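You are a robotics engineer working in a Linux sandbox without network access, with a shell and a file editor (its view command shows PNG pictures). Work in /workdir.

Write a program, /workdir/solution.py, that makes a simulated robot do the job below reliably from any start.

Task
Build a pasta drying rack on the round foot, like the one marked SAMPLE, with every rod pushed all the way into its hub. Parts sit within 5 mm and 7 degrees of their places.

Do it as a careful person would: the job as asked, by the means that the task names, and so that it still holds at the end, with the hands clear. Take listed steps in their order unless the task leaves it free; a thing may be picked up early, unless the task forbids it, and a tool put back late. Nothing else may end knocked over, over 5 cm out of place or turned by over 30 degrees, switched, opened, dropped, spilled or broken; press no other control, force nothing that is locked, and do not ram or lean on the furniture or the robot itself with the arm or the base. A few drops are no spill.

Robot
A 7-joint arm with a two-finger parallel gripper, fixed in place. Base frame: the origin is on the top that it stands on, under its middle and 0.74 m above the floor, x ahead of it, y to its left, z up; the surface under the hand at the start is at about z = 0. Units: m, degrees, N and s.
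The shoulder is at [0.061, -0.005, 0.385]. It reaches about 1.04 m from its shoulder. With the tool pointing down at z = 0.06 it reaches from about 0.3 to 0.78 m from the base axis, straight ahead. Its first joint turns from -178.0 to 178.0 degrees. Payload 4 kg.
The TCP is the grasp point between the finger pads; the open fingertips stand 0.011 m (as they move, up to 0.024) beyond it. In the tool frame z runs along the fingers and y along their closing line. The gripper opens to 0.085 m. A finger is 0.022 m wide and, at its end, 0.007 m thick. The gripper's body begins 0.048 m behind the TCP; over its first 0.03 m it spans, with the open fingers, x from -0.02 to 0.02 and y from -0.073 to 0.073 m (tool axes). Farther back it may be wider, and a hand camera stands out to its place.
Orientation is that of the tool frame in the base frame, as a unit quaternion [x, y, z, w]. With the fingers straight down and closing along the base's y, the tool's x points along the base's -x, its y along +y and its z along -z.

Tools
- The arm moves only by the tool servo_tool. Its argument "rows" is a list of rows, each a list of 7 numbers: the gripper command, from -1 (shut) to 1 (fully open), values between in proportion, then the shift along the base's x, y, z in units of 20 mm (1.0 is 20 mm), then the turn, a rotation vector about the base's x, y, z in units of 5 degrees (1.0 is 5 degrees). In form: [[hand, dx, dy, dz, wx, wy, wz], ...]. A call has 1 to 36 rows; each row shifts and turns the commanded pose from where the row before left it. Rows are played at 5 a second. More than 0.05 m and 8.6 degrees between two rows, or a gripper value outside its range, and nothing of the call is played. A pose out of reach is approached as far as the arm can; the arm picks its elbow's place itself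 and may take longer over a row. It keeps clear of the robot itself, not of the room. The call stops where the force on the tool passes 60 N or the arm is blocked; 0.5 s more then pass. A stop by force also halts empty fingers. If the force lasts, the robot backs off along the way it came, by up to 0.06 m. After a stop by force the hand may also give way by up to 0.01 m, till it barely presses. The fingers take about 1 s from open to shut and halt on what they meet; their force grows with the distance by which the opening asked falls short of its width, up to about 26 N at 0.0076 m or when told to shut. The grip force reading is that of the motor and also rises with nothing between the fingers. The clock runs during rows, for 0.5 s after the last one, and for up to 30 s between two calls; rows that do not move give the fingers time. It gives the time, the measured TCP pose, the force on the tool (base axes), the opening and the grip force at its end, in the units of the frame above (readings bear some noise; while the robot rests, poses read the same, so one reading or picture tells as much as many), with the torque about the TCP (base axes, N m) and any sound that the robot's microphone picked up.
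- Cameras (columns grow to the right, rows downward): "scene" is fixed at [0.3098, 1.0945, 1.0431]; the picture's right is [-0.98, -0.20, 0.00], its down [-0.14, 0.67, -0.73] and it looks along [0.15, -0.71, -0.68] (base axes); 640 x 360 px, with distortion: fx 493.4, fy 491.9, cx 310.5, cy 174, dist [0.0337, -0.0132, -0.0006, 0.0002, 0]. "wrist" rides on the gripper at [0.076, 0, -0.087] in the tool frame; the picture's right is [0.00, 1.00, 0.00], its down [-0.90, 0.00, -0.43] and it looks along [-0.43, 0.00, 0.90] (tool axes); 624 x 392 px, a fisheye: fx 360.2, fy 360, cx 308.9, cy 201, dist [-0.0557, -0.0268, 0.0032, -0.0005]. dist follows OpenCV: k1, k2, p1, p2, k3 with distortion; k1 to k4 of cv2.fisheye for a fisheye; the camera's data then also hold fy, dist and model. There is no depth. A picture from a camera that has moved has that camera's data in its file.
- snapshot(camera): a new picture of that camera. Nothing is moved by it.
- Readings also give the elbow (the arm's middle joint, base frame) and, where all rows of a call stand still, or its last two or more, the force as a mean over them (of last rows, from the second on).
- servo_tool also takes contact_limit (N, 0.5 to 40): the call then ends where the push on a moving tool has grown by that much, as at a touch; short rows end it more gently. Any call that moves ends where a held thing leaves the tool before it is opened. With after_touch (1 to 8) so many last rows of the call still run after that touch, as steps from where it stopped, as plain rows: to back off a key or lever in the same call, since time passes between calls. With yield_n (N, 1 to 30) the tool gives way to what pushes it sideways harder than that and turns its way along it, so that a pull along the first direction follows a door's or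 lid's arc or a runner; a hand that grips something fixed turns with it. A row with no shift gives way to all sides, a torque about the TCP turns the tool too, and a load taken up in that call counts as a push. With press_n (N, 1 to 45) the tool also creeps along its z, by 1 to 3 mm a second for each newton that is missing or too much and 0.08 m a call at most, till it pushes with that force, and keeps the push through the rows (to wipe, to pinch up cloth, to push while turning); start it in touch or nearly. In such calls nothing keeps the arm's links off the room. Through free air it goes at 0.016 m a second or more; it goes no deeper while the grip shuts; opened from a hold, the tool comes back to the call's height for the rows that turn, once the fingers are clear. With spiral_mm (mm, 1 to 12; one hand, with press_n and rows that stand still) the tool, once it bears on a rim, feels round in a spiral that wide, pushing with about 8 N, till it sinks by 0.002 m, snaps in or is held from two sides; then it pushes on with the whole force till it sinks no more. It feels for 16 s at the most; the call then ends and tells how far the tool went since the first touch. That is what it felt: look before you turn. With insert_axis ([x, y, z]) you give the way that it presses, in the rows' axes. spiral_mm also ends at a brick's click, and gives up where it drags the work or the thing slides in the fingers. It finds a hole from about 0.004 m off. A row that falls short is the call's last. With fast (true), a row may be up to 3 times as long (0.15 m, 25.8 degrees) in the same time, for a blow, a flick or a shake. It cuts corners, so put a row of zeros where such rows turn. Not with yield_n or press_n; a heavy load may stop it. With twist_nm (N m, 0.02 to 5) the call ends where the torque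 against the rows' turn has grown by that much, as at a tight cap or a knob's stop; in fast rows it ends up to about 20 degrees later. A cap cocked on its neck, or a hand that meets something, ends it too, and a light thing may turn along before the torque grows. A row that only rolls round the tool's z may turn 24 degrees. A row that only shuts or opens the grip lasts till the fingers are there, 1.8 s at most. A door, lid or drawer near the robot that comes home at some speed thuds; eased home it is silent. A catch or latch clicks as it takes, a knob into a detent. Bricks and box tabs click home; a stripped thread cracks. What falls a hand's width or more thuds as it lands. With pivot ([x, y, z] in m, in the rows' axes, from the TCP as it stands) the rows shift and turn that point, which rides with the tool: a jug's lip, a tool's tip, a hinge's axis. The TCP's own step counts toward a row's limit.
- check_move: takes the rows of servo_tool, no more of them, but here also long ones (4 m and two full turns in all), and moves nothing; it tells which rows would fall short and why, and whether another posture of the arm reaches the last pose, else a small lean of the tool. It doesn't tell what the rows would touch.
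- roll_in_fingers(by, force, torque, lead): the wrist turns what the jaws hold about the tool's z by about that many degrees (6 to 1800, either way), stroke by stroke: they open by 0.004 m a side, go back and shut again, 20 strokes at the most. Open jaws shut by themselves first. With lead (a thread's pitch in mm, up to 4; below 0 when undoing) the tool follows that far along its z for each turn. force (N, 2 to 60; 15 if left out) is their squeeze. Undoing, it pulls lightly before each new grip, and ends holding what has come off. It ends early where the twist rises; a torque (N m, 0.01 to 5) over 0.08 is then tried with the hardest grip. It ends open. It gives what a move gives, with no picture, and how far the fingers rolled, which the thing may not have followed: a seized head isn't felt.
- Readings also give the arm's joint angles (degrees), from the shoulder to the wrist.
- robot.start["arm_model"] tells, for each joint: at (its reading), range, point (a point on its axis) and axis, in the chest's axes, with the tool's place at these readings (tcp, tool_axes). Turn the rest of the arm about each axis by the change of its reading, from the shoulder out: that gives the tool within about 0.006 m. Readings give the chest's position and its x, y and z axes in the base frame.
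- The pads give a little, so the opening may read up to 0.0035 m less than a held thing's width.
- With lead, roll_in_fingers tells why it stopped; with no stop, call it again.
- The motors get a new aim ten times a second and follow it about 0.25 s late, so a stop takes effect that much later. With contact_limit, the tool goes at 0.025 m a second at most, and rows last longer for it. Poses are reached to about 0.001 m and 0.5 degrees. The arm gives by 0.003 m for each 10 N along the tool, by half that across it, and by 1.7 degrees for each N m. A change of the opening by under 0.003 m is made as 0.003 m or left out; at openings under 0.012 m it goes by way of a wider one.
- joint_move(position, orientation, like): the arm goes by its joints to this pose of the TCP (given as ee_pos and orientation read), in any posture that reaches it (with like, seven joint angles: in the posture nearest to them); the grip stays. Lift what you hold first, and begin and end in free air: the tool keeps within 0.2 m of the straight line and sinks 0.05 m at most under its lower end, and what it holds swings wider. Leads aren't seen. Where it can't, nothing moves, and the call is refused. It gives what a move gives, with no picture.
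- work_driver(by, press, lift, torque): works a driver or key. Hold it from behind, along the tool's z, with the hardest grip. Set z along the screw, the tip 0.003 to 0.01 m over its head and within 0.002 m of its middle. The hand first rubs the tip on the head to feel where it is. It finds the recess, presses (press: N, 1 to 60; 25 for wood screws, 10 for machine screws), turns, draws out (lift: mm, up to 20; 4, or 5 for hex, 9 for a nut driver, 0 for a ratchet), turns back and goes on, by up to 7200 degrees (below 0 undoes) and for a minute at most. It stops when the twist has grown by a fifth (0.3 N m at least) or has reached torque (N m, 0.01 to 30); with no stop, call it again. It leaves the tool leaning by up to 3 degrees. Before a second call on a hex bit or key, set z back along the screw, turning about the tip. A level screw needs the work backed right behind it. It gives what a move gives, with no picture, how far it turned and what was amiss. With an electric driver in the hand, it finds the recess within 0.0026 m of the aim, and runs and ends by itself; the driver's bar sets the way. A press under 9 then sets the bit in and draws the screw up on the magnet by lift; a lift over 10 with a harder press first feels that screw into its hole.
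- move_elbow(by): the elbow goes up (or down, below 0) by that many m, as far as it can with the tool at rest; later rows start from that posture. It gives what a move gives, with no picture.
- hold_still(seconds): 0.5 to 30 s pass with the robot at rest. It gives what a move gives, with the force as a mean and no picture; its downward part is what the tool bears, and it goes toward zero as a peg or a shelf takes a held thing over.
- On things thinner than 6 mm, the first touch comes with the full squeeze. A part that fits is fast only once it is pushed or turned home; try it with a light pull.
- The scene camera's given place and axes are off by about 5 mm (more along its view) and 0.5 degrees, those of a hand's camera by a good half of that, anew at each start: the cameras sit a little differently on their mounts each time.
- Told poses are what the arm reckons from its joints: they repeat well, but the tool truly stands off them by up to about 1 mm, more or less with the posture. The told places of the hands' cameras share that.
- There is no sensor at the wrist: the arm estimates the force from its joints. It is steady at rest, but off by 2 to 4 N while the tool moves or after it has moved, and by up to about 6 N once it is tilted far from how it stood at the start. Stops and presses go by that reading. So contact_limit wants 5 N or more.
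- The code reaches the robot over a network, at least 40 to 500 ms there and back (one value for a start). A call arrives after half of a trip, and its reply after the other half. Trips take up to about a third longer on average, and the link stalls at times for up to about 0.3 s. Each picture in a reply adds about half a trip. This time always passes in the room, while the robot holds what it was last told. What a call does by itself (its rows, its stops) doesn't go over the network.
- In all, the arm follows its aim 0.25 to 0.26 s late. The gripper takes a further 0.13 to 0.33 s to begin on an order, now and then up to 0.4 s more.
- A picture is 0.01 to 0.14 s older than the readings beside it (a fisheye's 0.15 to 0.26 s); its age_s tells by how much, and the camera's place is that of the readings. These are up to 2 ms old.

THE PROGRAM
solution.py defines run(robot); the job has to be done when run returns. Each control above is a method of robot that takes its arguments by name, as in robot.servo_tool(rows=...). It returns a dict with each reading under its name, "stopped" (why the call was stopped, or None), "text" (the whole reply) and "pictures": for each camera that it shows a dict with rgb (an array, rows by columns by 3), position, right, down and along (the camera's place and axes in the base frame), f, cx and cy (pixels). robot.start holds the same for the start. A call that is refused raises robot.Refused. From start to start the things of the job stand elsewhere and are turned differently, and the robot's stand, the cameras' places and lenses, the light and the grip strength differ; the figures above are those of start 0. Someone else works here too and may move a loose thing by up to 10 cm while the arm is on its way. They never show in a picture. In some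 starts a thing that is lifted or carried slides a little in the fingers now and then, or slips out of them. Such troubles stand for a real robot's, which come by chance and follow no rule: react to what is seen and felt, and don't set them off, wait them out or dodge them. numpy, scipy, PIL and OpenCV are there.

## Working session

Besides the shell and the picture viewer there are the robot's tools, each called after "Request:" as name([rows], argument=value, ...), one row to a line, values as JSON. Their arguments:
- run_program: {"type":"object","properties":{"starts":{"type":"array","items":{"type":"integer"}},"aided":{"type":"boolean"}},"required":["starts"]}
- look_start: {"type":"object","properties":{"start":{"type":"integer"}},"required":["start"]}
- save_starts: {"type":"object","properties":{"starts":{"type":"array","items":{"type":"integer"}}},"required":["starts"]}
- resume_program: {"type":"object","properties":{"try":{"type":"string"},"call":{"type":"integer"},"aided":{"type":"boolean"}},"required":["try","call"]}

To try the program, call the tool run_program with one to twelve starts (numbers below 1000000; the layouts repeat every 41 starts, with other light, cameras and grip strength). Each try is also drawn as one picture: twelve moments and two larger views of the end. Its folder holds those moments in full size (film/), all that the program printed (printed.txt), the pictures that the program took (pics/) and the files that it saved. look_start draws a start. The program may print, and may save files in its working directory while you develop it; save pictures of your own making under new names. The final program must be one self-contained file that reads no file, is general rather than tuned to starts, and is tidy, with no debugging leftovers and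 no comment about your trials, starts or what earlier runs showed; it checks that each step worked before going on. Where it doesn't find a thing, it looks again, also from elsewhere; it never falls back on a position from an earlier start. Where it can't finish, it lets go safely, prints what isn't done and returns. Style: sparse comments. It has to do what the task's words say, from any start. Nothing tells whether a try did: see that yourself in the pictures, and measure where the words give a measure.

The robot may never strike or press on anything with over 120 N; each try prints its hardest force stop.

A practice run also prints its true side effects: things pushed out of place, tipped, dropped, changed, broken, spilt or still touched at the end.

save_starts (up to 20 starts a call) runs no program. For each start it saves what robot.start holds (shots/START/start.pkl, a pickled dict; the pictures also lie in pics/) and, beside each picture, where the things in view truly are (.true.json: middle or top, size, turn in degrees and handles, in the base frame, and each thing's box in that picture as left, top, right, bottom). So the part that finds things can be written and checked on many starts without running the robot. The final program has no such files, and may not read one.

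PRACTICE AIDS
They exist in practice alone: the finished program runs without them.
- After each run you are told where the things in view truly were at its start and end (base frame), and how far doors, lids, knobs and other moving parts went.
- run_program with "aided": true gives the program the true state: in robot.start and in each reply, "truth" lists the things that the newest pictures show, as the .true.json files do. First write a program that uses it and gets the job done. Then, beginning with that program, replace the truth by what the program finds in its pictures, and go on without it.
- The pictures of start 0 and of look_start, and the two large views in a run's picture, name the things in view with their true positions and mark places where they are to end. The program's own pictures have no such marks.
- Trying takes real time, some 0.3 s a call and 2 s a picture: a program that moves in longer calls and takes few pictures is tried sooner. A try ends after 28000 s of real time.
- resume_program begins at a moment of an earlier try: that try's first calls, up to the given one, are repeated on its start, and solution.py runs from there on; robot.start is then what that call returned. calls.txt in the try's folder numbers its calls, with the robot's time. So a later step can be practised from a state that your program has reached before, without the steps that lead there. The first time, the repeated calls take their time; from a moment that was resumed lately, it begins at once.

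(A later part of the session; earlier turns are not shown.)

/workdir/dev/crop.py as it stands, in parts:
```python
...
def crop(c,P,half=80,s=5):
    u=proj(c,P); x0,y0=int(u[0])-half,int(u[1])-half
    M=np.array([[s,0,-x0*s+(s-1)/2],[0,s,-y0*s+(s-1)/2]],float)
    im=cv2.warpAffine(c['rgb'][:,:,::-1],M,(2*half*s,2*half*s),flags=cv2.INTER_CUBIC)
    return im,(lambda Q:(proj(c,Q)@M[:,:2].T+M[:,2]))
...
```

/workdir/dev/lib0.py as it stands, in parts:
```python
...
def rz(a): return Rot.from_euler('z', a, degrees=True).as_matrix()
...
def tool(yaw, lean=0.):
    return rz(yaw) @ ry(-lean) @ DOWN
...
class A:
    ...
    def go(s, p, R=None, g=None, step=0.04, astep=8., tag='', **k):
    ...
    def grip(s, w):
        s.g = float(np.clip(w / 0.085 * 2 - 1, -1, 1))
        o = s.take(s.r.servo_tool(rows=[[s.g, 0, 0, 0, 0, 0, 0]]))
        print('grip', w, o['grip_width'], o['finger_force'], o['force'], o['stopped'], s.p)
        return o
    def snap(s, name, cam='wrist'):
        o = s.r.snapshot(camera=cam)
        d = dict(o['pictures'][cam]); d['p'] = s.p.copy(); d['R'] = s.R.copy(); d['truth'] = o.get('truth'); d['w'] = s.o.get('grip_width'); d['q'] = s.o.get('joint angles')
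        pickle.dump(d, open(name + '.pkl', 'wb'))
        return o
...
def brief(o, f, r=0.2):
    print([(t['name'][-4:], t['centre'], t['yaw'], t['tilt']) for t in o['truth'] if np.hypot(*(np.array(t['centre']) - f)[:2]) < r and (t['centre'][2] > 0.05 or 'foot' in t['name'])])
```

View /workdir/pics/a.png

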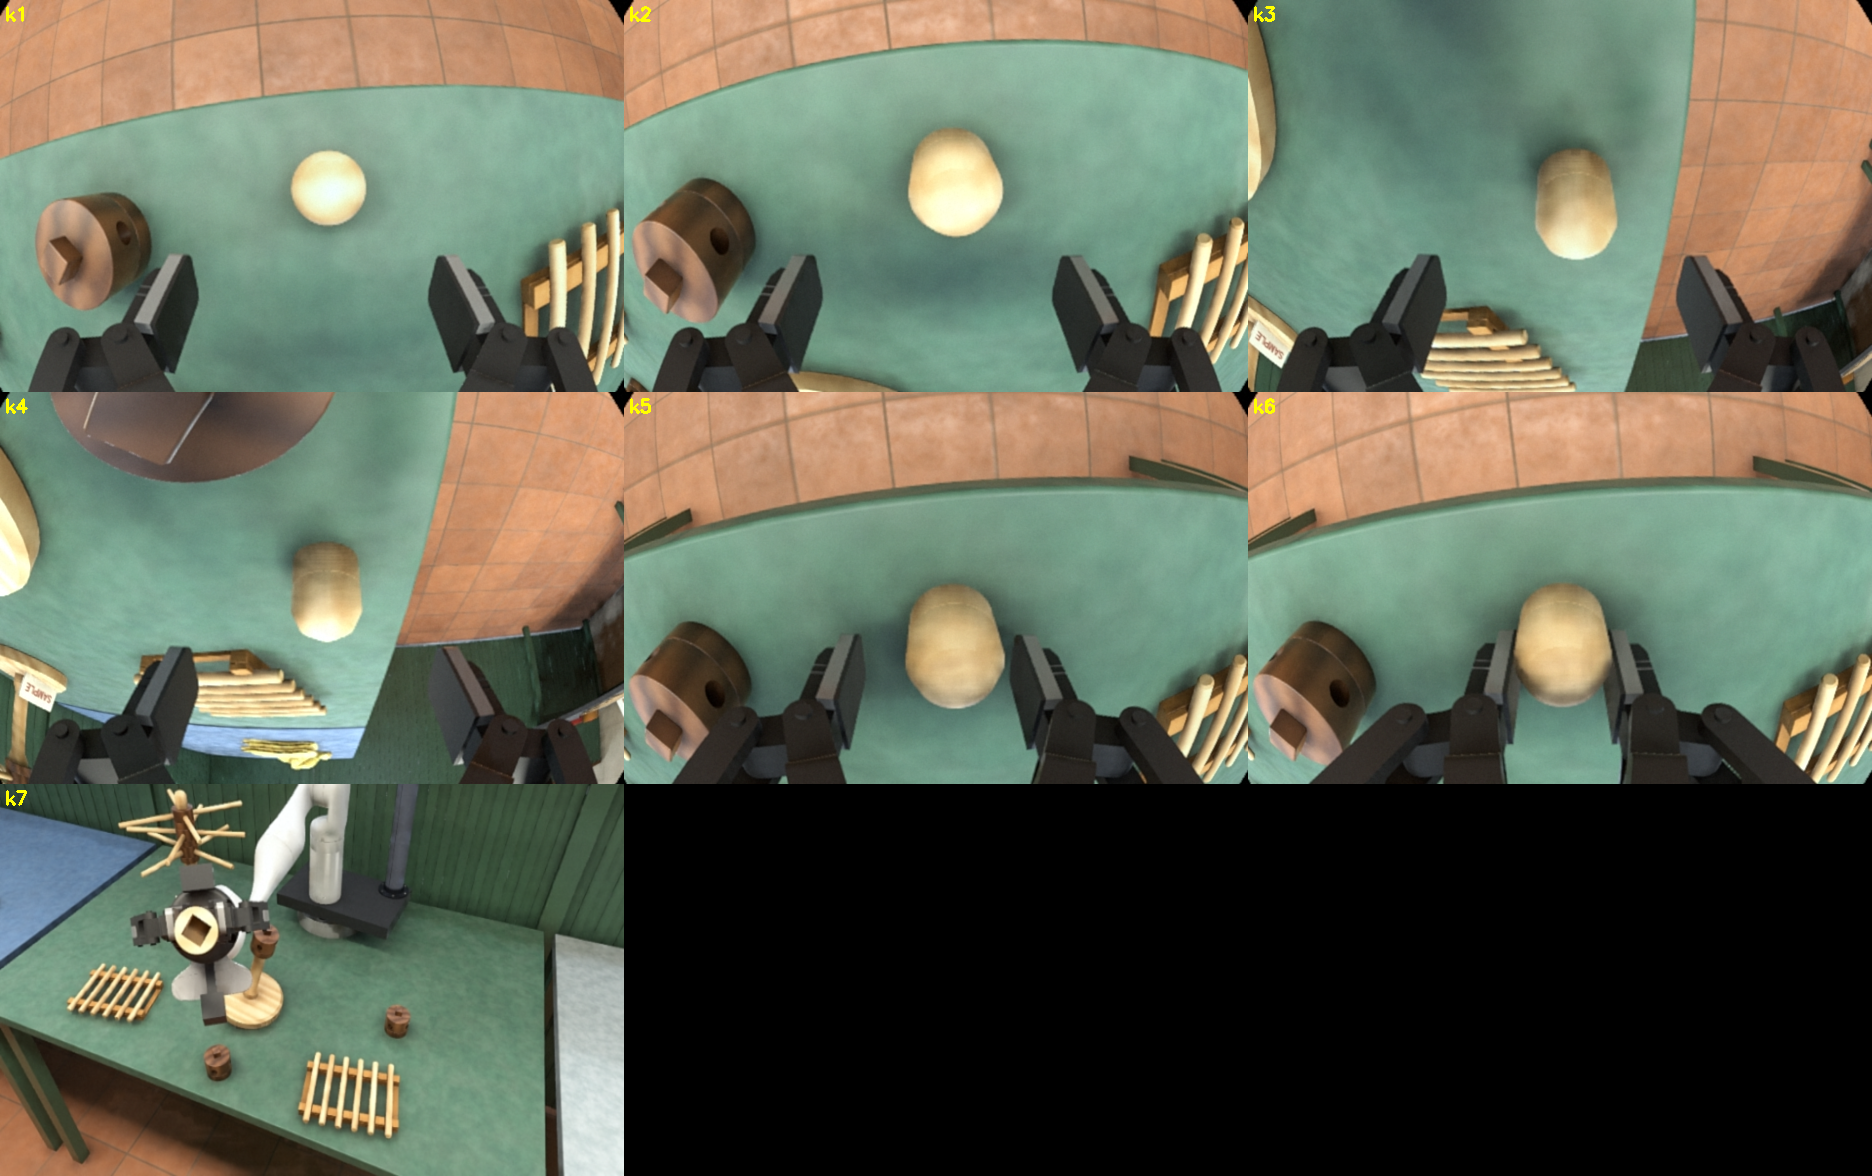

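```bash
cd /workdir; cat > dev/e10.py <<'E'
import io, contextlib
def run(robot):
    a = A(robot)
    def q(*x, **k):
        with contextlib.redirect_stdout(io.StringIO()): return a.go(*x, **k)
    k = np.array([0.6475, -0.1022, 0.022]); f = np.array([0.4312, -0.029, 0.])
    a.grip(0.055)
    q([0.65, -0.1, 0.3], tool(180)); q([k[0], k[1], 0.08]); q([k[0], k[1], 0.036], step=0.02)
    a.grip(0); z0 = a.p[2]
    q([k[0], k[1], 0.32]); q(f + Z * 0.3); a.snap('k0')
    top = 0.235 + z0
    q(f + Z * (top + 0.002)); f0 = a.o['force'][2]
    for ang in range(0, 96, 4):
        q(f + Z * (top + 0.0015), tool(180 + ang))
        out = []
        for d in (2, 4, 7):
            o = q(f + Z * (top - d / 1000), step=0.002); out.append((round((a.p[2] - top) * 1e3, 1), round(o['force'][2] - f0, 1)))
            if o['force'][2] - f0 > 3.5: break
        o = a.snap('kk') if len(out) > 1 else None
        print(ang, out, end=' '); o and brief(o, f, 0.05) or print()
        q(f + Z * (top + 0.0015))
E
cat dev/lib0.py dev/e10.py > solution.py
```

```text
(no output)
```

Request:
resume_program(try="runs/007_start3", call=58, aided=true)

```text
start 3: the program ran to its end; ended at 156 s after 81 calls; force stops 0; side effects: dryer knob is still touched; picture: runs/013_start3/film.png
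truly, at the start (base frame, m): round rack foot middle [0.431, -0.029, 0.02], turned 96.0 degrees; rack post middle [0.585, -0.102, 0.083], turned -140.0 degrees; rack hub middle [0.623, 0.016, 0.031], turned 21.0 degrees; drying rod middle [0.592, -0.419, 0.018], turned 106.0 degrees; drying rod middle [0.584, -0.39, 0.018], turned 106.0 degrees; drying rod middle [0.575, -0.359, 0.018], turned 106.0 degrees; drying rod middle [0.566, -0.329, 0.018], turned 106.0 degrees; rack hub middle [0.407, 0.127, 0.031], turned 136.0 degrees; drying rod middle [0.557, -0.298, 0.018], turned 106.0 degrees; drying rod middle [0.548, -0.267, 0.018], turned 106.0 degrees; drying rod middle [0.571, 0.221, 0.018], turned 107.0 degrees; drying rod middle [0.561, 0.252, 0.018], turned 107.0 degrees; rack hub middle [0.329, 0.325, 0.031], turned -17.0 degrees; drying rod middle [0.552, 0.282, 0.018], turned 107.0 degrees; drying rod middle [0.542, 0.313, 0.018], turned 107.0 degrees; drying rod middle [0.532, 0.343, 0.018], turned 107.0 degrees
truly, at the end (base frame, m): round rack foot middle [0.431, -0.029, 0.02], turned 96.0 degrees; rack post middle [0.431, -0.029, 0.107], turned -84.0 degrees; rack hub middle [0.623, 0.016, 0.031], turned 21.0 degrees; drying rod middle [0.592, -0.419, 0.018], turned 106.0 degrees; drying rod middle [0.584, -0.39, 0.018], turned 106.0 degrees; drying rod middle [0.575, -0.359, 0.018], turned 106.0 degrees; drying rod middle [0.566, -0.329, 0.018], turned 106.0 degrees; rack hub middle [0.431, -0.029, 0.205], turned -174.0 degrees; drying rod middle [0.557, -0.298, 0.018], turned 106.0 degrees; drying rod middle [0.548, -0.267, 0.018], turned 106.0 degrees; drying rod middle [0.571, 0.221, 0.018], turned 107.0 degrees; drying rod middle [0.561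, 0.252, 0.018], turned 107.0 degrees; rack hub middle [0.329, 0.325, 0.031], turned -17.0 degrees; drying rod middle [0.552, 0.282, 0.018], turned 107.0 degrees; drying rod middle [0.542, 0.313, 0.018], turned 107.0 degrees; drying rod middle [0.532, 0.343, 0.018], turned 107.0 degrees
grip 0.055 0.0547 0.1 [-0.2, -1.2, -0.4] None [ 0.4311 -0.0288  0.3294]
grip 0 0.0315 36.3 [0.0, -0.9, 0.0] None [ 0.6477 -0.1021  0.0353]
0 [(np.float64(-0.1), 4.6)] 
4 [(np.float64(-0.1), 5.8)] 
8 [(np.float64(-0.1), 4.2)] 
12 [(np.float64(-0.3), 5.5)] 
16 [(np.float64(-0.1), 6.8)] 
20 [(np.float64(-0.2), 6.2)] 
24 [(np.float64(-0.2), 5.9)] 
28 [(np.float64(-0.2), 6.0)] 
32 [(np.float64(-0.2), 5.9)] 
36 [(np.float64(-0.3), 5.3)] 
40 [(np.float64(-0.2), 6.1)] 
44 [(np.float64(-0.3), 5.8)] 
48 [(np.float64(-0.4), 6.7)] 
52 [(np.float64(-0.3), 4.7)] 
56 [(np.float64(-0.5), 4.5)] 
60 [(np.float64(-0.5), 6.3)] 
64 [(np.float64(-0.5), 7.2)] 
68 [(np.float64(-0.5), 7.3)] 
72 [(np.float64(-0.5), 7.2)] 
76 [(np.float64(-0.6), 7.8)] 
80 [(np.float64(-0.4), 8.7)] 
84 [(np.float64(-0.7), 8.4)] 
88 [(np.float64(-0.6), 8.6)] 
92 [(np.float64(-0.4), 8.2)]
```

```bash
cd /workdir; grep -v '^$' runs/013*/printed.txt | sed 's/np.float64//g' | cut -c1-220; cat > dev/e11.py <<'E'
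import io, contextlib
def run(robot):
    a = A(robot)
    def q(*x, **k):
        with contextlib.redirect_stdout(io.StringIO()): return a.go(*x, **k)
    f = np.array([0.4312, -0.029, 0.])
    # resumed with the hub in hand just over the post
    z0 = 0.0715; top = 0.189 + z0; R = a.cR.copy()
    q(f + Z * (top + 0.002)); f0 = a.o['force'][2]
    for dx, dy, ang in [(1, 0, 0), (2, 0, 0), (3, 0, 0), (4, 0, 0), (0, -2, 0), (0, -3, 0), (2, 2, 0), (0, 0, 4), (0, 0, 8), (0, 0, -8), (0, 0, 12)]:
        c = f + np.array([dx, dy, 0]) / 1000
        q(c + Z * (top + 0.002), rz(ang) @ R); out = []
        for d in (2, 5, 12):
            o = q(c + Z * (top - d / 1000), step=0.002); out.append((round(float(a.p[2] - top) * 1e3, 1), round(o['force'][2] - f0, 1)))
            if o['force'][2] - f0 > 3.5: break
        o = a.snap('kk')
        print(dx, dy, ang, out, end=' '); brief(o, f, 0.05)
        q(c + Z * (top + 0.002))
    q(a.cp + Z * 0.05); q([0.407, 0.127, 0.3]); q([0.407, 0.127, 0.072]); a.grip(0.03); q([0.407, 0.127, 0.3])
    q(f + Z * 0.3, tool(186)); q(f + Z * 0.1995); a.grip(0); q(f + Z * 0.3); q([0.585, -0.102, 0.3]); q([0.585, -0.102, 0.1755], step=0.02); a.grip(0.03); q([0.585, -0.102, 0.3])
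    q(f + Z * 0.3); q(f + Z * 0.049); a.grip(0); q(f + Z * 0.06); q(f + [-0.07, -0.03, 0.06], tool(236)); q(f + [-0.07, -0.03, 0.049]); a.grip(0.03); q(a.cp + Z * 0.1)
E
cat dev/lib0.py dev/e11.py > solution.py; grep -n snapshot runs/007*/calls.txt
```

```text
grip 0.055 0.0547 0.1 [-0.2, -1.2, -0.4] None [ 0.4311 -0.0288  0.3294]
grip 0 0.0315 36.3 [0.0, -0.9, 0.0] None [ 0.6477 -0.1021  0.0353]
0 [((-0.1), 4.6)] 
4 [((-0.1), 5.8)] 
8 [((-0.1), 4.2)] 
12 [((-0.3), 5.5)] 
16 [((-0.1), 6.8)] 
20 [((-0.2), 6.2)] 
24 [((-0.2), 5.9)] 
28 [((-0.2), 6.0)] 
32 [((-0.2), 5.9)] 
36 [((-0.3), 5.3)] 
40 [((-0.2), 6.1)] 
44 [((-0.3), 5.8)] 
48 [((-0.4), 6.7)] 
52 [((-0.3), 4.7)] 
56 [((-0.5), 4.5)] 
60 [((-0.5), 6.3)] 
64 [((-0.5), 7.2)] 
68 [((-0.5), 7.3)] 
72 [((-0.5), 7.2)] 
76 [((-0.6), 7.8)] 
80 [((-0.4), 8.7)] 
84 [((-0.7), 8.4)] 
88 [((-0.6), 8.6)] 
92 [((-0.4), 8.2)] 
6:6 15.1 s snapshot
8:8 16.7 s snapshot
10:10 18.8 s snapshot
15:15 26.0 s snapshot
27:27 36.4 s snapshot
30:30 39.9 s snapshot
34:34 44.6 s snapshot
36:36 46.2 s snapshot
38:38 48.0 s snapshot
43:43 55.4 s snapshot
55:55 65.7 s snapshot
58:58 69.0 s snapshot
```

```bash
cd /workdir; ls; ls dev runs; cat dev/lib0.py; cat dev/geo.py; cat dev/e11.py
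```

```text
dev
mont.py
peek.py
peek2.py
pics
runs
shots
solution.py
start0
zoom.py
dev:
c2.py
c3.py
c4.py
crop.py
e1.py
e10.py
e11.py
e2.py
e3.py
e4.py
e5.py
e6.py
e7.py
e8.py
e9.py
geo.py
lay.py
lib0.py
m.py

runs:
003_start3
004_start3
005_start3
006_start3
007_start3
008_start3
009_start3
010_start3
011_start3
012_start3
013_start3
import numpy as np, cv2, time, pickle, os
from scipy.spatial.transform import Rotation as Rot
np.set_printoptions(precision=4, suppress=True, linewidth=160)
Z = np.array([0., 0., 1.])
def unit(v):
    v = np.asarray(v, float); return v / np.linalg.norm(v)
def rz(a): return Rot.from_euler('z', a, degrees=True).as_matrix()
def ry(a): return Rot.from_euler('y', a, degrees=True).as_matrix()
def rx(a): return Rot.from_euler('x', a, degrees=True).as_matrix()
DOWN = np.diag([-1., 1., -1.])
def tool(yaw, lean=0.):
    return rz(yaw) @ ry(-lean) @ DOWN
CAM = np.array([0.076, 0, -0.087])
class A:
    def __init__(s, robot):
        s.r = robot; s.take(robot.start); s.g = 1.0 if s.o['grip_width'] > 0.08 else (-1. if s.o['finger_force'] > 8 else s.o['grip_width'] / 0.0425 - 1); s.sync()
    def sync(s): s.cp, s.cR = s.p.copy(), s.R.copy()
    def take(s, o):
        s.o = o
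        if 'ee_pos' in o:
            s.p = np.array(o['ee_pos']); s.R = Rot.from_quat(o['orientation']).as_matrix()
        return o
    def rows(s, p, R, g, step=0.04, astep=8.):
        d = np.asarray(p) - s.cp; w = Rot.from_matrix(R @ s.cR.T).as_rotvec(degrees=True)
        n = int(max(1, np.ceil(np.linalg.norm(d) / step), np.ceil(np.linalg.norm(w) / astep)))
        return [[g, *(d / n / 0.02), *(w / n / 5)]] * n
    def go(s, p, R=None, g=None, step=0.04, astep=8., tag='', **k):
        R = s.cR if R is None else R; p = np.array(p, float)
        if g is not None: s.g = g
        rows = s.rows(p, R, s.g, step, astep)
        for i in range(0, len(rows), 36):
            o = s.take(s.r.servo_tool(rows=[list(map(float, x)) for x in rows[i:i + 36]], **k))
            if o['stopped']: break
        if o['stopped'] or 'press_n' in k or 'yield_n' in k: s.sync()
        else: s.cp, s.cR = p, R
        print('go', tag, 'err', ((s.p - p) * 1e3).round(1), Rot.from_matrix(s.R @ R.T).as_rotvec(degrees=True).round(1), 'F', o['force'], 'w', o['grip_width'], 'q', np.round(o['joint angles']).astype(int), 'stop', o['stopped'] and o['stopped'][:70], 't', o['time_s'], [l for l in o['text'].split('\n') if 'sound' in l or 'heard' in l])
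        return o
    def grip(s, w):
        s.g = float(np.clip(w / 0.085 * 2 - 1, -1, 1))
        o = s.take(s.r.servo_tool(rows=[[s.g, 0, 0, 0, 0, 0, 0]]))
        print('grip', w, o['grip_width'], o['finger_force'], o['force'], o['stopped'], s.p)
        return o
    def snap(s, name, cam='wrist'):
        o = s.r.snapshot(camera=cam)
        d = dict(o['pictures'][cam]); d['p'] = s.p.copy(); d['R'] = s.R.copy(); d['truth'] = o.get('truth'); d['w'] = s.o.get('grip_width'); d['q'] = s.o.get('joint angles')
        pickle.dump(d, open(name + '.pkl', 'wb'))
        return o
    def look(s, target, yaw, lean, dist, name):
        R = tool(yaw, lean); along = R @ unit([-0.43, 0, 0.9])
        c = np.asarray(target) - along * dist
        s.go(c - R @ CAM, R, tag=name)
        return s.snap(name)
def truth(o, name):
    return [t for t in o['truth'] if t['name'] == name]
def near(a, ref, m=90.):
    return ref + (a - ref + m / 2) % m - m / 2
def still(a, t=1.0, tag=''):
    o = a.take(a.r.hold_still(seconds=t)); print('still', tag, a.p, o['force'], o['ft_torque'], o['grip_width']); return o
def jm(a, p, R, like=None):
    k = {} if like is None else dict(like=like)
    t = time.time()
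    o = a.take(a.r.joint_move(position=list(map(float, p)), orientation=list(map(float, Rot.from_matrix(R).as_quat())), **k))
    a.sync(); print('jm', (a.p - p) * 1e3, o['joint angles'], o['time_s'], time.time() - t)
def hd(a): return np.array([np.cos(np.radians(a)), np.sin(np.radians(a)), 0.])
def brief(o, f, r=0.2):
    print([(t['name'][-4:], t['centre'], t['yaw'], t['tilt']) for t in o['truth'] if np.hypot(*(np.array(t['centre']) - f)[:2]) < r and (t['centre'][2] > 0.05 or 'foot' in t['name'])])
import numpy as np, cv2, pickle, json
from scipy.spatial.transform import Rotation as Rot
np.set_printoptions(precision=4, suppress=True, linewidth=160)
def axes(c): return np.array([c['right'],c['down'],c['along']],float)
def proj(c,P):
    q=(np.asarray(P,float)-c['position'])@axes(c).T
    k=c['dist']
    if c['model']=='fisheye':
        r=np.hypot(q[...,0],q[...,1])+1e-12; t=np.arctan2(r,q[...,2]); t2=t*t
        s=t*(1+t2*(k[0]+t2*(k[1]+t2*(k[2]+t2*k[3]))))/r
        x,y=q[...,0]*s,q[...,1]*s
    else:
        a,b=q[...,0]/q[...,2],q[...,1]/q[...,2]; r2=a*a+b*b; s=1+r2*(k[0]+r2*(k[1]+r2*k[4]))
        x=a*s+2*k[2]*a*b+k[3]*(r2+2*a*a); y=b*s+k[2]*(r2+2*b*b)+2*k[3]*a*b
    return np.stack([c['f']*x+c['cx'],c['fy']*y+c['cy']],-1)
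def ray(c,uv):
    uv=np.asarray(uv,float); sh=uv.shape[:-1]
    K=np.array([[c['f'],0,c['cx']],[0,c['fy'],c['cy']],[0,0,1]])
    p=uv.reshape(-1,1,2)
    n=cv2.fisheye.undistortPoints(p,K,np.array(c['dist'],float)) if c['model']=='fisheye' else cv2.undistortPoints(p,K,np.array(c['dist'],float))
    d=np.c_[n.reshape(-1,2),np.ones(len(n))]@axes(c)
    return (d/np.linalg.norm(d,axis=1)[:,None]).reshape(*sh,3)
def hit(c,uv,z):
    d=ray(c,uv); t=(z-c['position'][2])/d[...,2]; return c['position']+d*t[...,None]
import io, contextlib
def run(robot):
    a = A(robot)
    def q(*x, **k):
        with contextlib.redirect_stdout(io.StringIO()): return a.go(*x, **k)
    f = np.array([0.4312, -0.029, 0.])
    # resumed with the hub in hand just over the post
    z0 = 0.0715; top = 0.189 + z0; R = a.cR.copy()
    q(f + Z * (top + 0.002)); f0 = a.o['force'][2]
    for dx, dy, ang in [(1, 0, 0), (2, 0, 0), (3, 0, 0), (4, 0, 0), (0, -2, 0), (0, -3, 0), (2, 2, 0), (0, 0, 4), (0, 0, 8), (0, 0, -8), (0, 0, 12)]:
        c = f + np.array([dx, dy, 0]) / 1000
        q(c + Z * (top + 0.002), rz(ang) @ R); out = []
        for d in (2, 5, 12):
            o = q(c + Z * (top - d / 1000), step=0.002); out.append((round(float(a.p[2] - top) * 1e3, 1), round(o['force'][2] - f0, 1)))
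            if o['force'][2] - f0 > 3.5: break
        o = a.snap('kk')
        print(dx, dy, ang, out, end=' '); brief(o, f, 0.05)
        q(c + Z * (top + 0.002))
    q(a.cp + Z * 0.05); q([0.407, 0.127, 0.3]); q([0.407, 0.127, 0.072]); a.grip(0.03); q([0.407, 0.127, 0.3])
    q(f + Z * 0.3, tool(186)); q(f + Z * 0.1995); a.grip(0); q(f + Z * 0.3); q([0.585, -0.102, 0.3]); q([0.585, -0.102, 0.1755], step=0.02); a.grip(0.03); q([0.585, -0.102, 0.3])
    q(f + Z * 0.3); q(f + Z * 0.049); a.grip(0); q(f + Z * 0.06); q(f + [-0.07, -0.03, 0.06], tool(236)); q(f + [-0.07, -0.03, 0.049]); a.grip(0.03); q(a.cp + Z * 0.1)
```

View /workdir/start0/pics/000_scene.png

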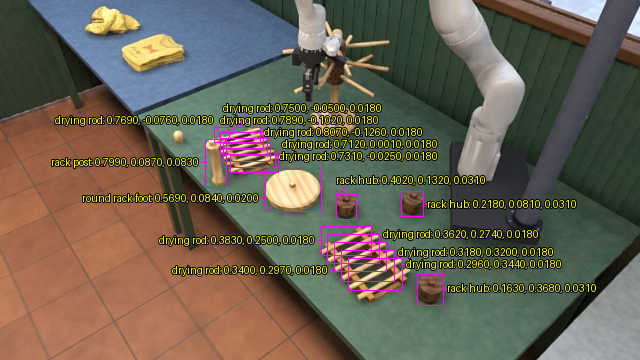

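Request:
resume_program(try="runs/007_start3", call=43, aided=true)

```text
start 3: the program ran to its end; ended at 149 s after 81 calls; force stops 0; side effects: none; picture: runs/014_start3/film.png
truly, at the start (base frame, m): round rack foot middle [0.431, -0.029, 0.02], turned 96.0 degrees; rack post middle [0.585, -0.102, 0.083], turned -140.0 degrees; rack hub middle [0.623, 0.016, 0.031], turned 21.0 degrees; drying rod middle [0.592, -0.419, 0.018], turned 106.0 degrees; drying rod middle [0.584, -0.39, 0.018], turned 106.0 degrees; drying rod middle [0.575, -0.359, 0.018], turned 106.0 degrees; drying rod middle [0.566, -0.329, 0.018], turned 106.0 degrees; rack hub middle [0.407, 0.127, 0.031], turned 136.0 degrees; drying rod middle [0.557, -0.298, 0.018], turned 106.0 degrees; drying rod middle [0.548, -0.267, 0.018], turned 106.0 degrees; drying rod middle [0.571, 0.221, 0.018], turned 107.0 degrees; drying rod middle [0.561, 0.252, 0.018], turned 107.0 degrees; rack hub middle [0.329, 0.325, 0.031], turned -17.0 degrees; drying rod middle [0.552, 0.282, 0.018], turned 107.0 degrees; drying rod middle [0.542, 0.313, 0.018], turned 107.0 degrees; drying rod middle [0.532, 0.343, 0.018], turned 107.0 degrees
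truly, at the end (base frame, m): round rack foot middle [0.362, -0.059, 0.02], turned 146.0 degrees; rack post middle [0.586, -0.102, 0.083], turned -84.0 degrees; rack hub middle [0.623, 0.016, 0.031], turned 21.0 degrees; drying rod middle [0.592, -0.419, 0.018], turned 106.0 degrees; drying rod middle [0.584, -0.39, 0.018], turned 106.0 degrees; drying rod middle [0.575, -0.359, 0.018], turned 106.0 degrees; drying rod middle [0.566, -0.329, 0.018], turned 106.0 degrees; rack hub middle [0.407, 0.126, 0.031], turned -162.0 degrees; drying rod middle [0.557, -0.298, 0.018], turned 106.0 degrees; drying rod middle [0.548, -0.267, 0.018], turned 106.0 degrees; drying rod middle [0.571, 0.221, 0.018], turned 107.0 degrees; drying rod middle [0.561, 0.252, 0.018], turned 107.0 degrees; rack hub middle [0.329, 0.325, 0.031], turned -17.0 degrees; drying rod middle [0.552, 0.282, 0.018], turned 107.0 degrees; drying rod middle [0.542, 0.313, 0.018], turned 107.0 degrees; drying rod middle [0.532, 0.343, 0.018], turned 107.0 degrees
1 0 0 [(-2.0, -0.1), (-4.6, -0.1), (-12.1, 0.7)] [('foot', [0.431, -0.029, 0.02], 96.0, 0), ('post', [0.431, -0.029, 0.107], -84.0, 0), (' hub', [0.432, -0.029, 0.208], -174.0, 0)]
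2 0 0 [(-2.0, 1.0), (-4.9, 0.3), (-12.6, 0.4)] [('foot', [0.431, -0.029, 0.02], 96.0, 0), ('post', [0.432, -0.029, 0.107], -84.0, 1), (' hub', [0.433, -0.029, 0.208], -174.0, 0)]
3 0 0 [(-0.5, 3.3), (-0.7, 9.7)] [('foot', [0.431, -0.029, 0.02], 96.0, 0), ('post', [0.432, -0.029, 0.107], -84.0, 0), (' hub', [0.435, -0.029, 0.22], -174.0, 0)]
4 0 0 [(-0.6, 3.5), (-0.5, 9.8)] [('foot', [0.431, -0.029, 0.02], 96.0, 0), ('post', [0.432, -0.029, 0.107], -84.0, 0), (' hub', [0.436, -0.029, 0.22], -174.0, 0)]
0 -2 0 [(-2.4, -0.3), (-5.2, -0.6), (-12.6, -0.4)] [('foot', [0.431, -0.029, 0.02], 96.0, 0), ('post', [0.431, -0.03, 0.107], -84.0, 1), (' hub', [0.431, -0.031, 0.208], -174.0, 0)]
0 -3 0 [(-0.4, 3.3), (-0.4, 9.8)] [('foot', [0.431, -0.029, 0.02], 96.0, 0), ('post', [0.432, -0.028, 0.107], -84.0, 0), (' hub', [0.432, -0.032, 0.219], -174.0, 0)]
2 2 0 [(-1.5, 0.5), (-5.4, -0.2), (-12.3, -0.8)] [('foot', [0.431, -0.029, 0.02], 96.0, 0), ('post', [0.432, -0.028, 0.107], -84.0, 1), (' hub', [0.433, -0.027, 0.208], -174.0, 0)]
0 0 4 [(-2.1, 0.0), (-2.6, 5.1)] [('foot', [0.431, -0.029, 0.02], 96.0, 0), ('post', [0.432, -0.029, 0.107], -84.0, 0), (' hub', [0.432, -0.029, 0.218], -170.0, 0)]
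0 0 8 [(-1.7, 0.9), (-2.0, 8.2)] [('foot', [0.431, -0.029, 0.02], 96.0, 0), ('post', [0.432, -0.029, 0.107], -84.0, 0), (' hub', [0.432, -0.029, 0.218], -166.0, 0)]
0 0 -8 [(-2.0, 1.3), (-2.0, 5.5)] [('foot', [0.431, -0.029, 0.02], 96.0, 0), ('post', [0.432, -0.029, 0.107], -84.0, 0), (' hub', [0.432, -0.029, 0.218], 178.0, 0)]
0 0 12 [(-1.5, -0.5), (-1.8, 6.8)] [('foot', [0.431, -0.029, 0.02], 96.0, 0), ('post', [0.432, -0.029, 0.107], -84.0, 0), (' hub', [0.432, -0.029, 0.218], -162.0, 0)]
grip 0.03 0.03 0.1 [-0.4, -1.5, -0.2] None [0.4067 0.1275 0.0723]
grip 0 0.016 37.1 [-0.6, -0.7, -1.2] None [ 0.431  -0.0284  0.2   ]
grip 0.03 0.03 0.0 [-0.3, -1.2, 0.7] None [ 0.5853 -0.1019  0.1757]
grip 0 0.016 37.1 [1.4, -0.5, -0.3] None [ 0.4304 -0.0287  0.0485]
grip 0.03 0.0304 0.0 [-0.4, -0.7, -1.3] None [ 0.3612 -0.0592  0.0489]
```

```bash
cd /workdir; cat dev/e9.py; echo ------; cat dev/e10.py; echo -----; cat runs/013_start3/printed.txt | cut -c1-220 | tail -50; ls runs/012_start3 runs/013_start3; cat dev/crop.py dev/m.py
```

```text
def run(robot):
    a = A(robot)
    k = np.array([0.648, -0.102, 0.022])
    a.grip(0.085)
    a.go([0.65, -0.1, 0.3], tool(180))
    o = a.look(k, 180, -20, 0.16, 'k1'); print(o['truth'])
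    kn = [t for t in o['truth'] if t['name'] not in ('round rack foot', 'rack post', 'rack hub', 'drying rod')]
    if kn: k = np.array(kn[0]['centre'])
    a.look(k, 180, 0, 0.13, 'k2')
    a.look(k, 270, 20, 0.14, 'k3')
    a.look(k, 270, 35, 0.16, 'k4')
    a.go(k + [0, 0, 0.12], tool(180))
    a.grip(0.055)
    a.go([k[0], k[1], 0.035]); a.snap('k5')
    a.grip(0); a.snap('k6')
    a.go([k[0], k[1], 0.33])
    a.go([0.7, 0.1, 0.45], tool(180))
    c = robot.start['pictures'].get('scene')
    a.go([0.7, 0.1, 0.45], tool(40, 0))
    a.go([0.86, 0.26, 0.55], tool(40, 90))
    a.go([0.88, 0.28, 0.6], tool(40, 125))
    a.snap('k7', 'scene')
------
import io, contextlib
def run(robot):
    a = A(robot)
    def q(*x, **k):
        with contextlib.redirect_stdout(io.StringIO()): return a.go(*x, **k)
    k = np.array([0.6475, -0.1022, 0.022]); f = np.array([0.4312, -0.029, 0.])
    a.grip(0.055)
    q([0.65, -0.1, 0.3], tool(180)); q([k[0], k[1], 0.08]); q([k[0], k[1], 0.036], step=0.02)
    a.grip(0); z0 = a.p[2]
    q([k[0], k[1], 0.32]); q(f + Z * 0.3); a.snap('k0')
    top = 0.235 + z0
    q(f + Z * (top + 0.002)); f0 = a.o['force'][2]
    for ang in range(0, 96, 4):
        q(f + Z * (top + 0.0015), tool(180 + ang))
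        out = []
        for d in (2, 4, 7):
            o = q(f + Z * (top - d / 1000), step=0.002); out.append((round((a.p[2] - top) * 1e3, 1), round(o['force'][2] - f0, 1)))
            if o['force'][2] - f0 > 3.5: break
        o = a.snap('kk') if len(out) > 1 else None
        print(ang, out, end=' '); o and brief(o, f, 0.05) or print()
        q(f + Z * (top + 0.0015))
-----
grip 0.055 0.0547 0.1 [-0.2, -1.2, -0.4] None [ 0.4311 -0.0288  0.3294]
grip 0 0.0315 36.3 [0.0, -0.9, 0.0] None [ 0.6477 -0.1021  0.0353]
0 [(np.float64(-0.1), 4.6)] 
4 [(np.float64(-0.1), 5.8)] 
8 [(np.float64(-0.1), 4.2)] 
12 [(np.float64(-0.3), 5.5)] 
16 [(np.float64(-0.1), 6.8)] 
20 [(np.float64(-0.2), 6.2)] 
24 [(np.float64(-0.2), 5.9)] 
28 [(np.float64(-0.2), 6.0)] 
32 [(np.float64(-0.2), 5.9)] 
36 [(np.float64(-0.3), 5.3)] 
40 [(np.float64(-0.2), 6.1)] 
44 [(np.float64(-0.3), 5.8)] 
48 [(np.float64(-0.4), 6.7)] 
52 [(np.float64(-0.3), 4.7)] 
56 [(np.float64(-0.5), 4.5)] 
60 [(np.float64(-0.5), 6.3)] 
64 [(np.float64(-0.5), 7.2)] 
68 [(np.float64(-0.5), 7.3)] 
72 [(np.float64(-0.5), 7.2)] 
76 [(np.float64(-0.6), 7.8)] 
80 [(np.float64(-0.4), 8.7)] 
84 [(np.float64(-0.7), 8.4)] 
88 [(np.float64(-0.6), 8.6)] 
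92 [(np.float64(-0.4), 8.2)] 
runs/012_start3:
calls.txt
film
film.png
k1.pkl
k2.pkl
k3.pkl
k4.pkl
k5.pkl
k6.pkl
k7.pkl
pics
printed.txt
solution.py

runs/013_start3:
calls.txt
film
film.png
k0.pkl
pics
printed.txt
solution.py
import sys; sys.path.insert(0,'dev')
from geo import *
def crop(c,P,half=80,s=5):
    u=proj(c,P); x0,y0=int(u[0])-half,int(u[1])-half
    M=np.array([[s,0,-x0*s+(s-1)/2],[0,s,-y0*s+(s-1)/2]],float)
    im=cv2.warpAffine(c['rgb'][:,:,::-1],M,(2*half*s,2*half*s),flags=cv2.INTER_CUBIC)
    return im,(lambda Q:(proj(c,Q)@M[:,:2].T+M[:,2]))
def line(im,pts,col=(0,255,0),closed=True):
    cv2.polylines(im,[(pts*16).astype(np.int32)],closed,col,1,cv2.LINE_AA,4)
def circ(c,r,z,n=60):
    t=np.linspace(0,2*np.pi,n,endpoint=False); return np.c_[c[0]+r*np.cos(t),c[1]+r*np.sin(t),0*t+z]
def sq(c,h,z,a):
    t=np.radians(a+45+90*np.arange(4)); return np.c_[c[0]+h*2**.5*np.cos(t),c[1]+h*2**.5*np.sin(t),0*t+z]
if __name__=='__main__':
    ims=[]
    for n in ['hub_top','hub_25','hub_50','hub_50b']:
        c=pickle.load(open(f'runs/004_start3/{n}.pkl','rb'))
        h=[t for t in c['truth'] if t['name']=='rack hub' and t['centre'][1]>0.3][0]; print(h, c['position'], (c['position']-c['p'])@c['R'], axes(c)@c['R'])
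        p=np.array(h['centre']); im,f=crop(c,p)
        im=(255*(im/255.)**0.6).astype(np.uint8)
        for z in (0,0.046): line(im,f(circ(p,0.028,z)))
        for z in (0.046,0.061): line(im,f(sq(p,0.008,z,h['yaw']+30)),(0,0,255))
        for k in range(4):
            a=np.radians(h['yaw']+90*k); d=np.array([np.cos(a),np.sin(a),0]); e=np.cross([0,0,1],d)
            t=np.linspace(0,2*np.pi,30)
            if d@(c['position']-p)>0.02: line(im,f(p*[1,1,0]+[0,0,0.031]+0.027*d+0.0065*(np.cos(t)[:,None]*e+np.sin(t)[:,None]*np.array([0,0,1]))),(255,255,0))
        ims.append(im)
    cv2.imwrite('pics/a.png',np.vstack([np.hstack(ims[:2]),np.hstack(ims[2:])]))
import sys, cv2, numpy as np, pickle
out=sys.argv[1]; cols=int(sys.argv[2]); sc=float(sys.argv[3]); ims=[]
for f in sys.argv[4:]:
    im=pickle.load(open(f,'rb'))['rgb'][:,:,::-1].copy() if f.endswith('.pkl') else cv2.imread(f)
    im=cv2.resize(im,(int(624*sc),int(392*sc)),interpolation=cv2.INTER_CUBIC if sc>1 else cv2.INTER_AREA)
    cv2.putText(im,f.split('/')[-1][:-4],(5,20),0,0.6,(0,255,255),2); ims.append(im)
while len(ims)%cols: ims.append(np.zeros_like(ims[0]))
cv2.imwrite(out,np.vstack([np.hstack(ims[k:k+cols]) for k in range(0,len(ims),cols)]))
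```

```bash
cd /workdir; python dev/m.py pics/a.png 3 0.8 runs/012_start3/k{1,2,3,4,5,6}.pkl runs/013_start3/k0.pkl runs/012_start3/k7.pkl; python - <<'E'
import sys; sys.path.insert(0,'dev')
from crop import *
c=pickle.load(open('runs/012_start3/k7.pkl','rb'))
im,f=crop(c,c['p']+c['R'][:,2]*0.03,30,12)
cv2.imwrite('pics/b.png',im)
E
```

```text
(no output)
```

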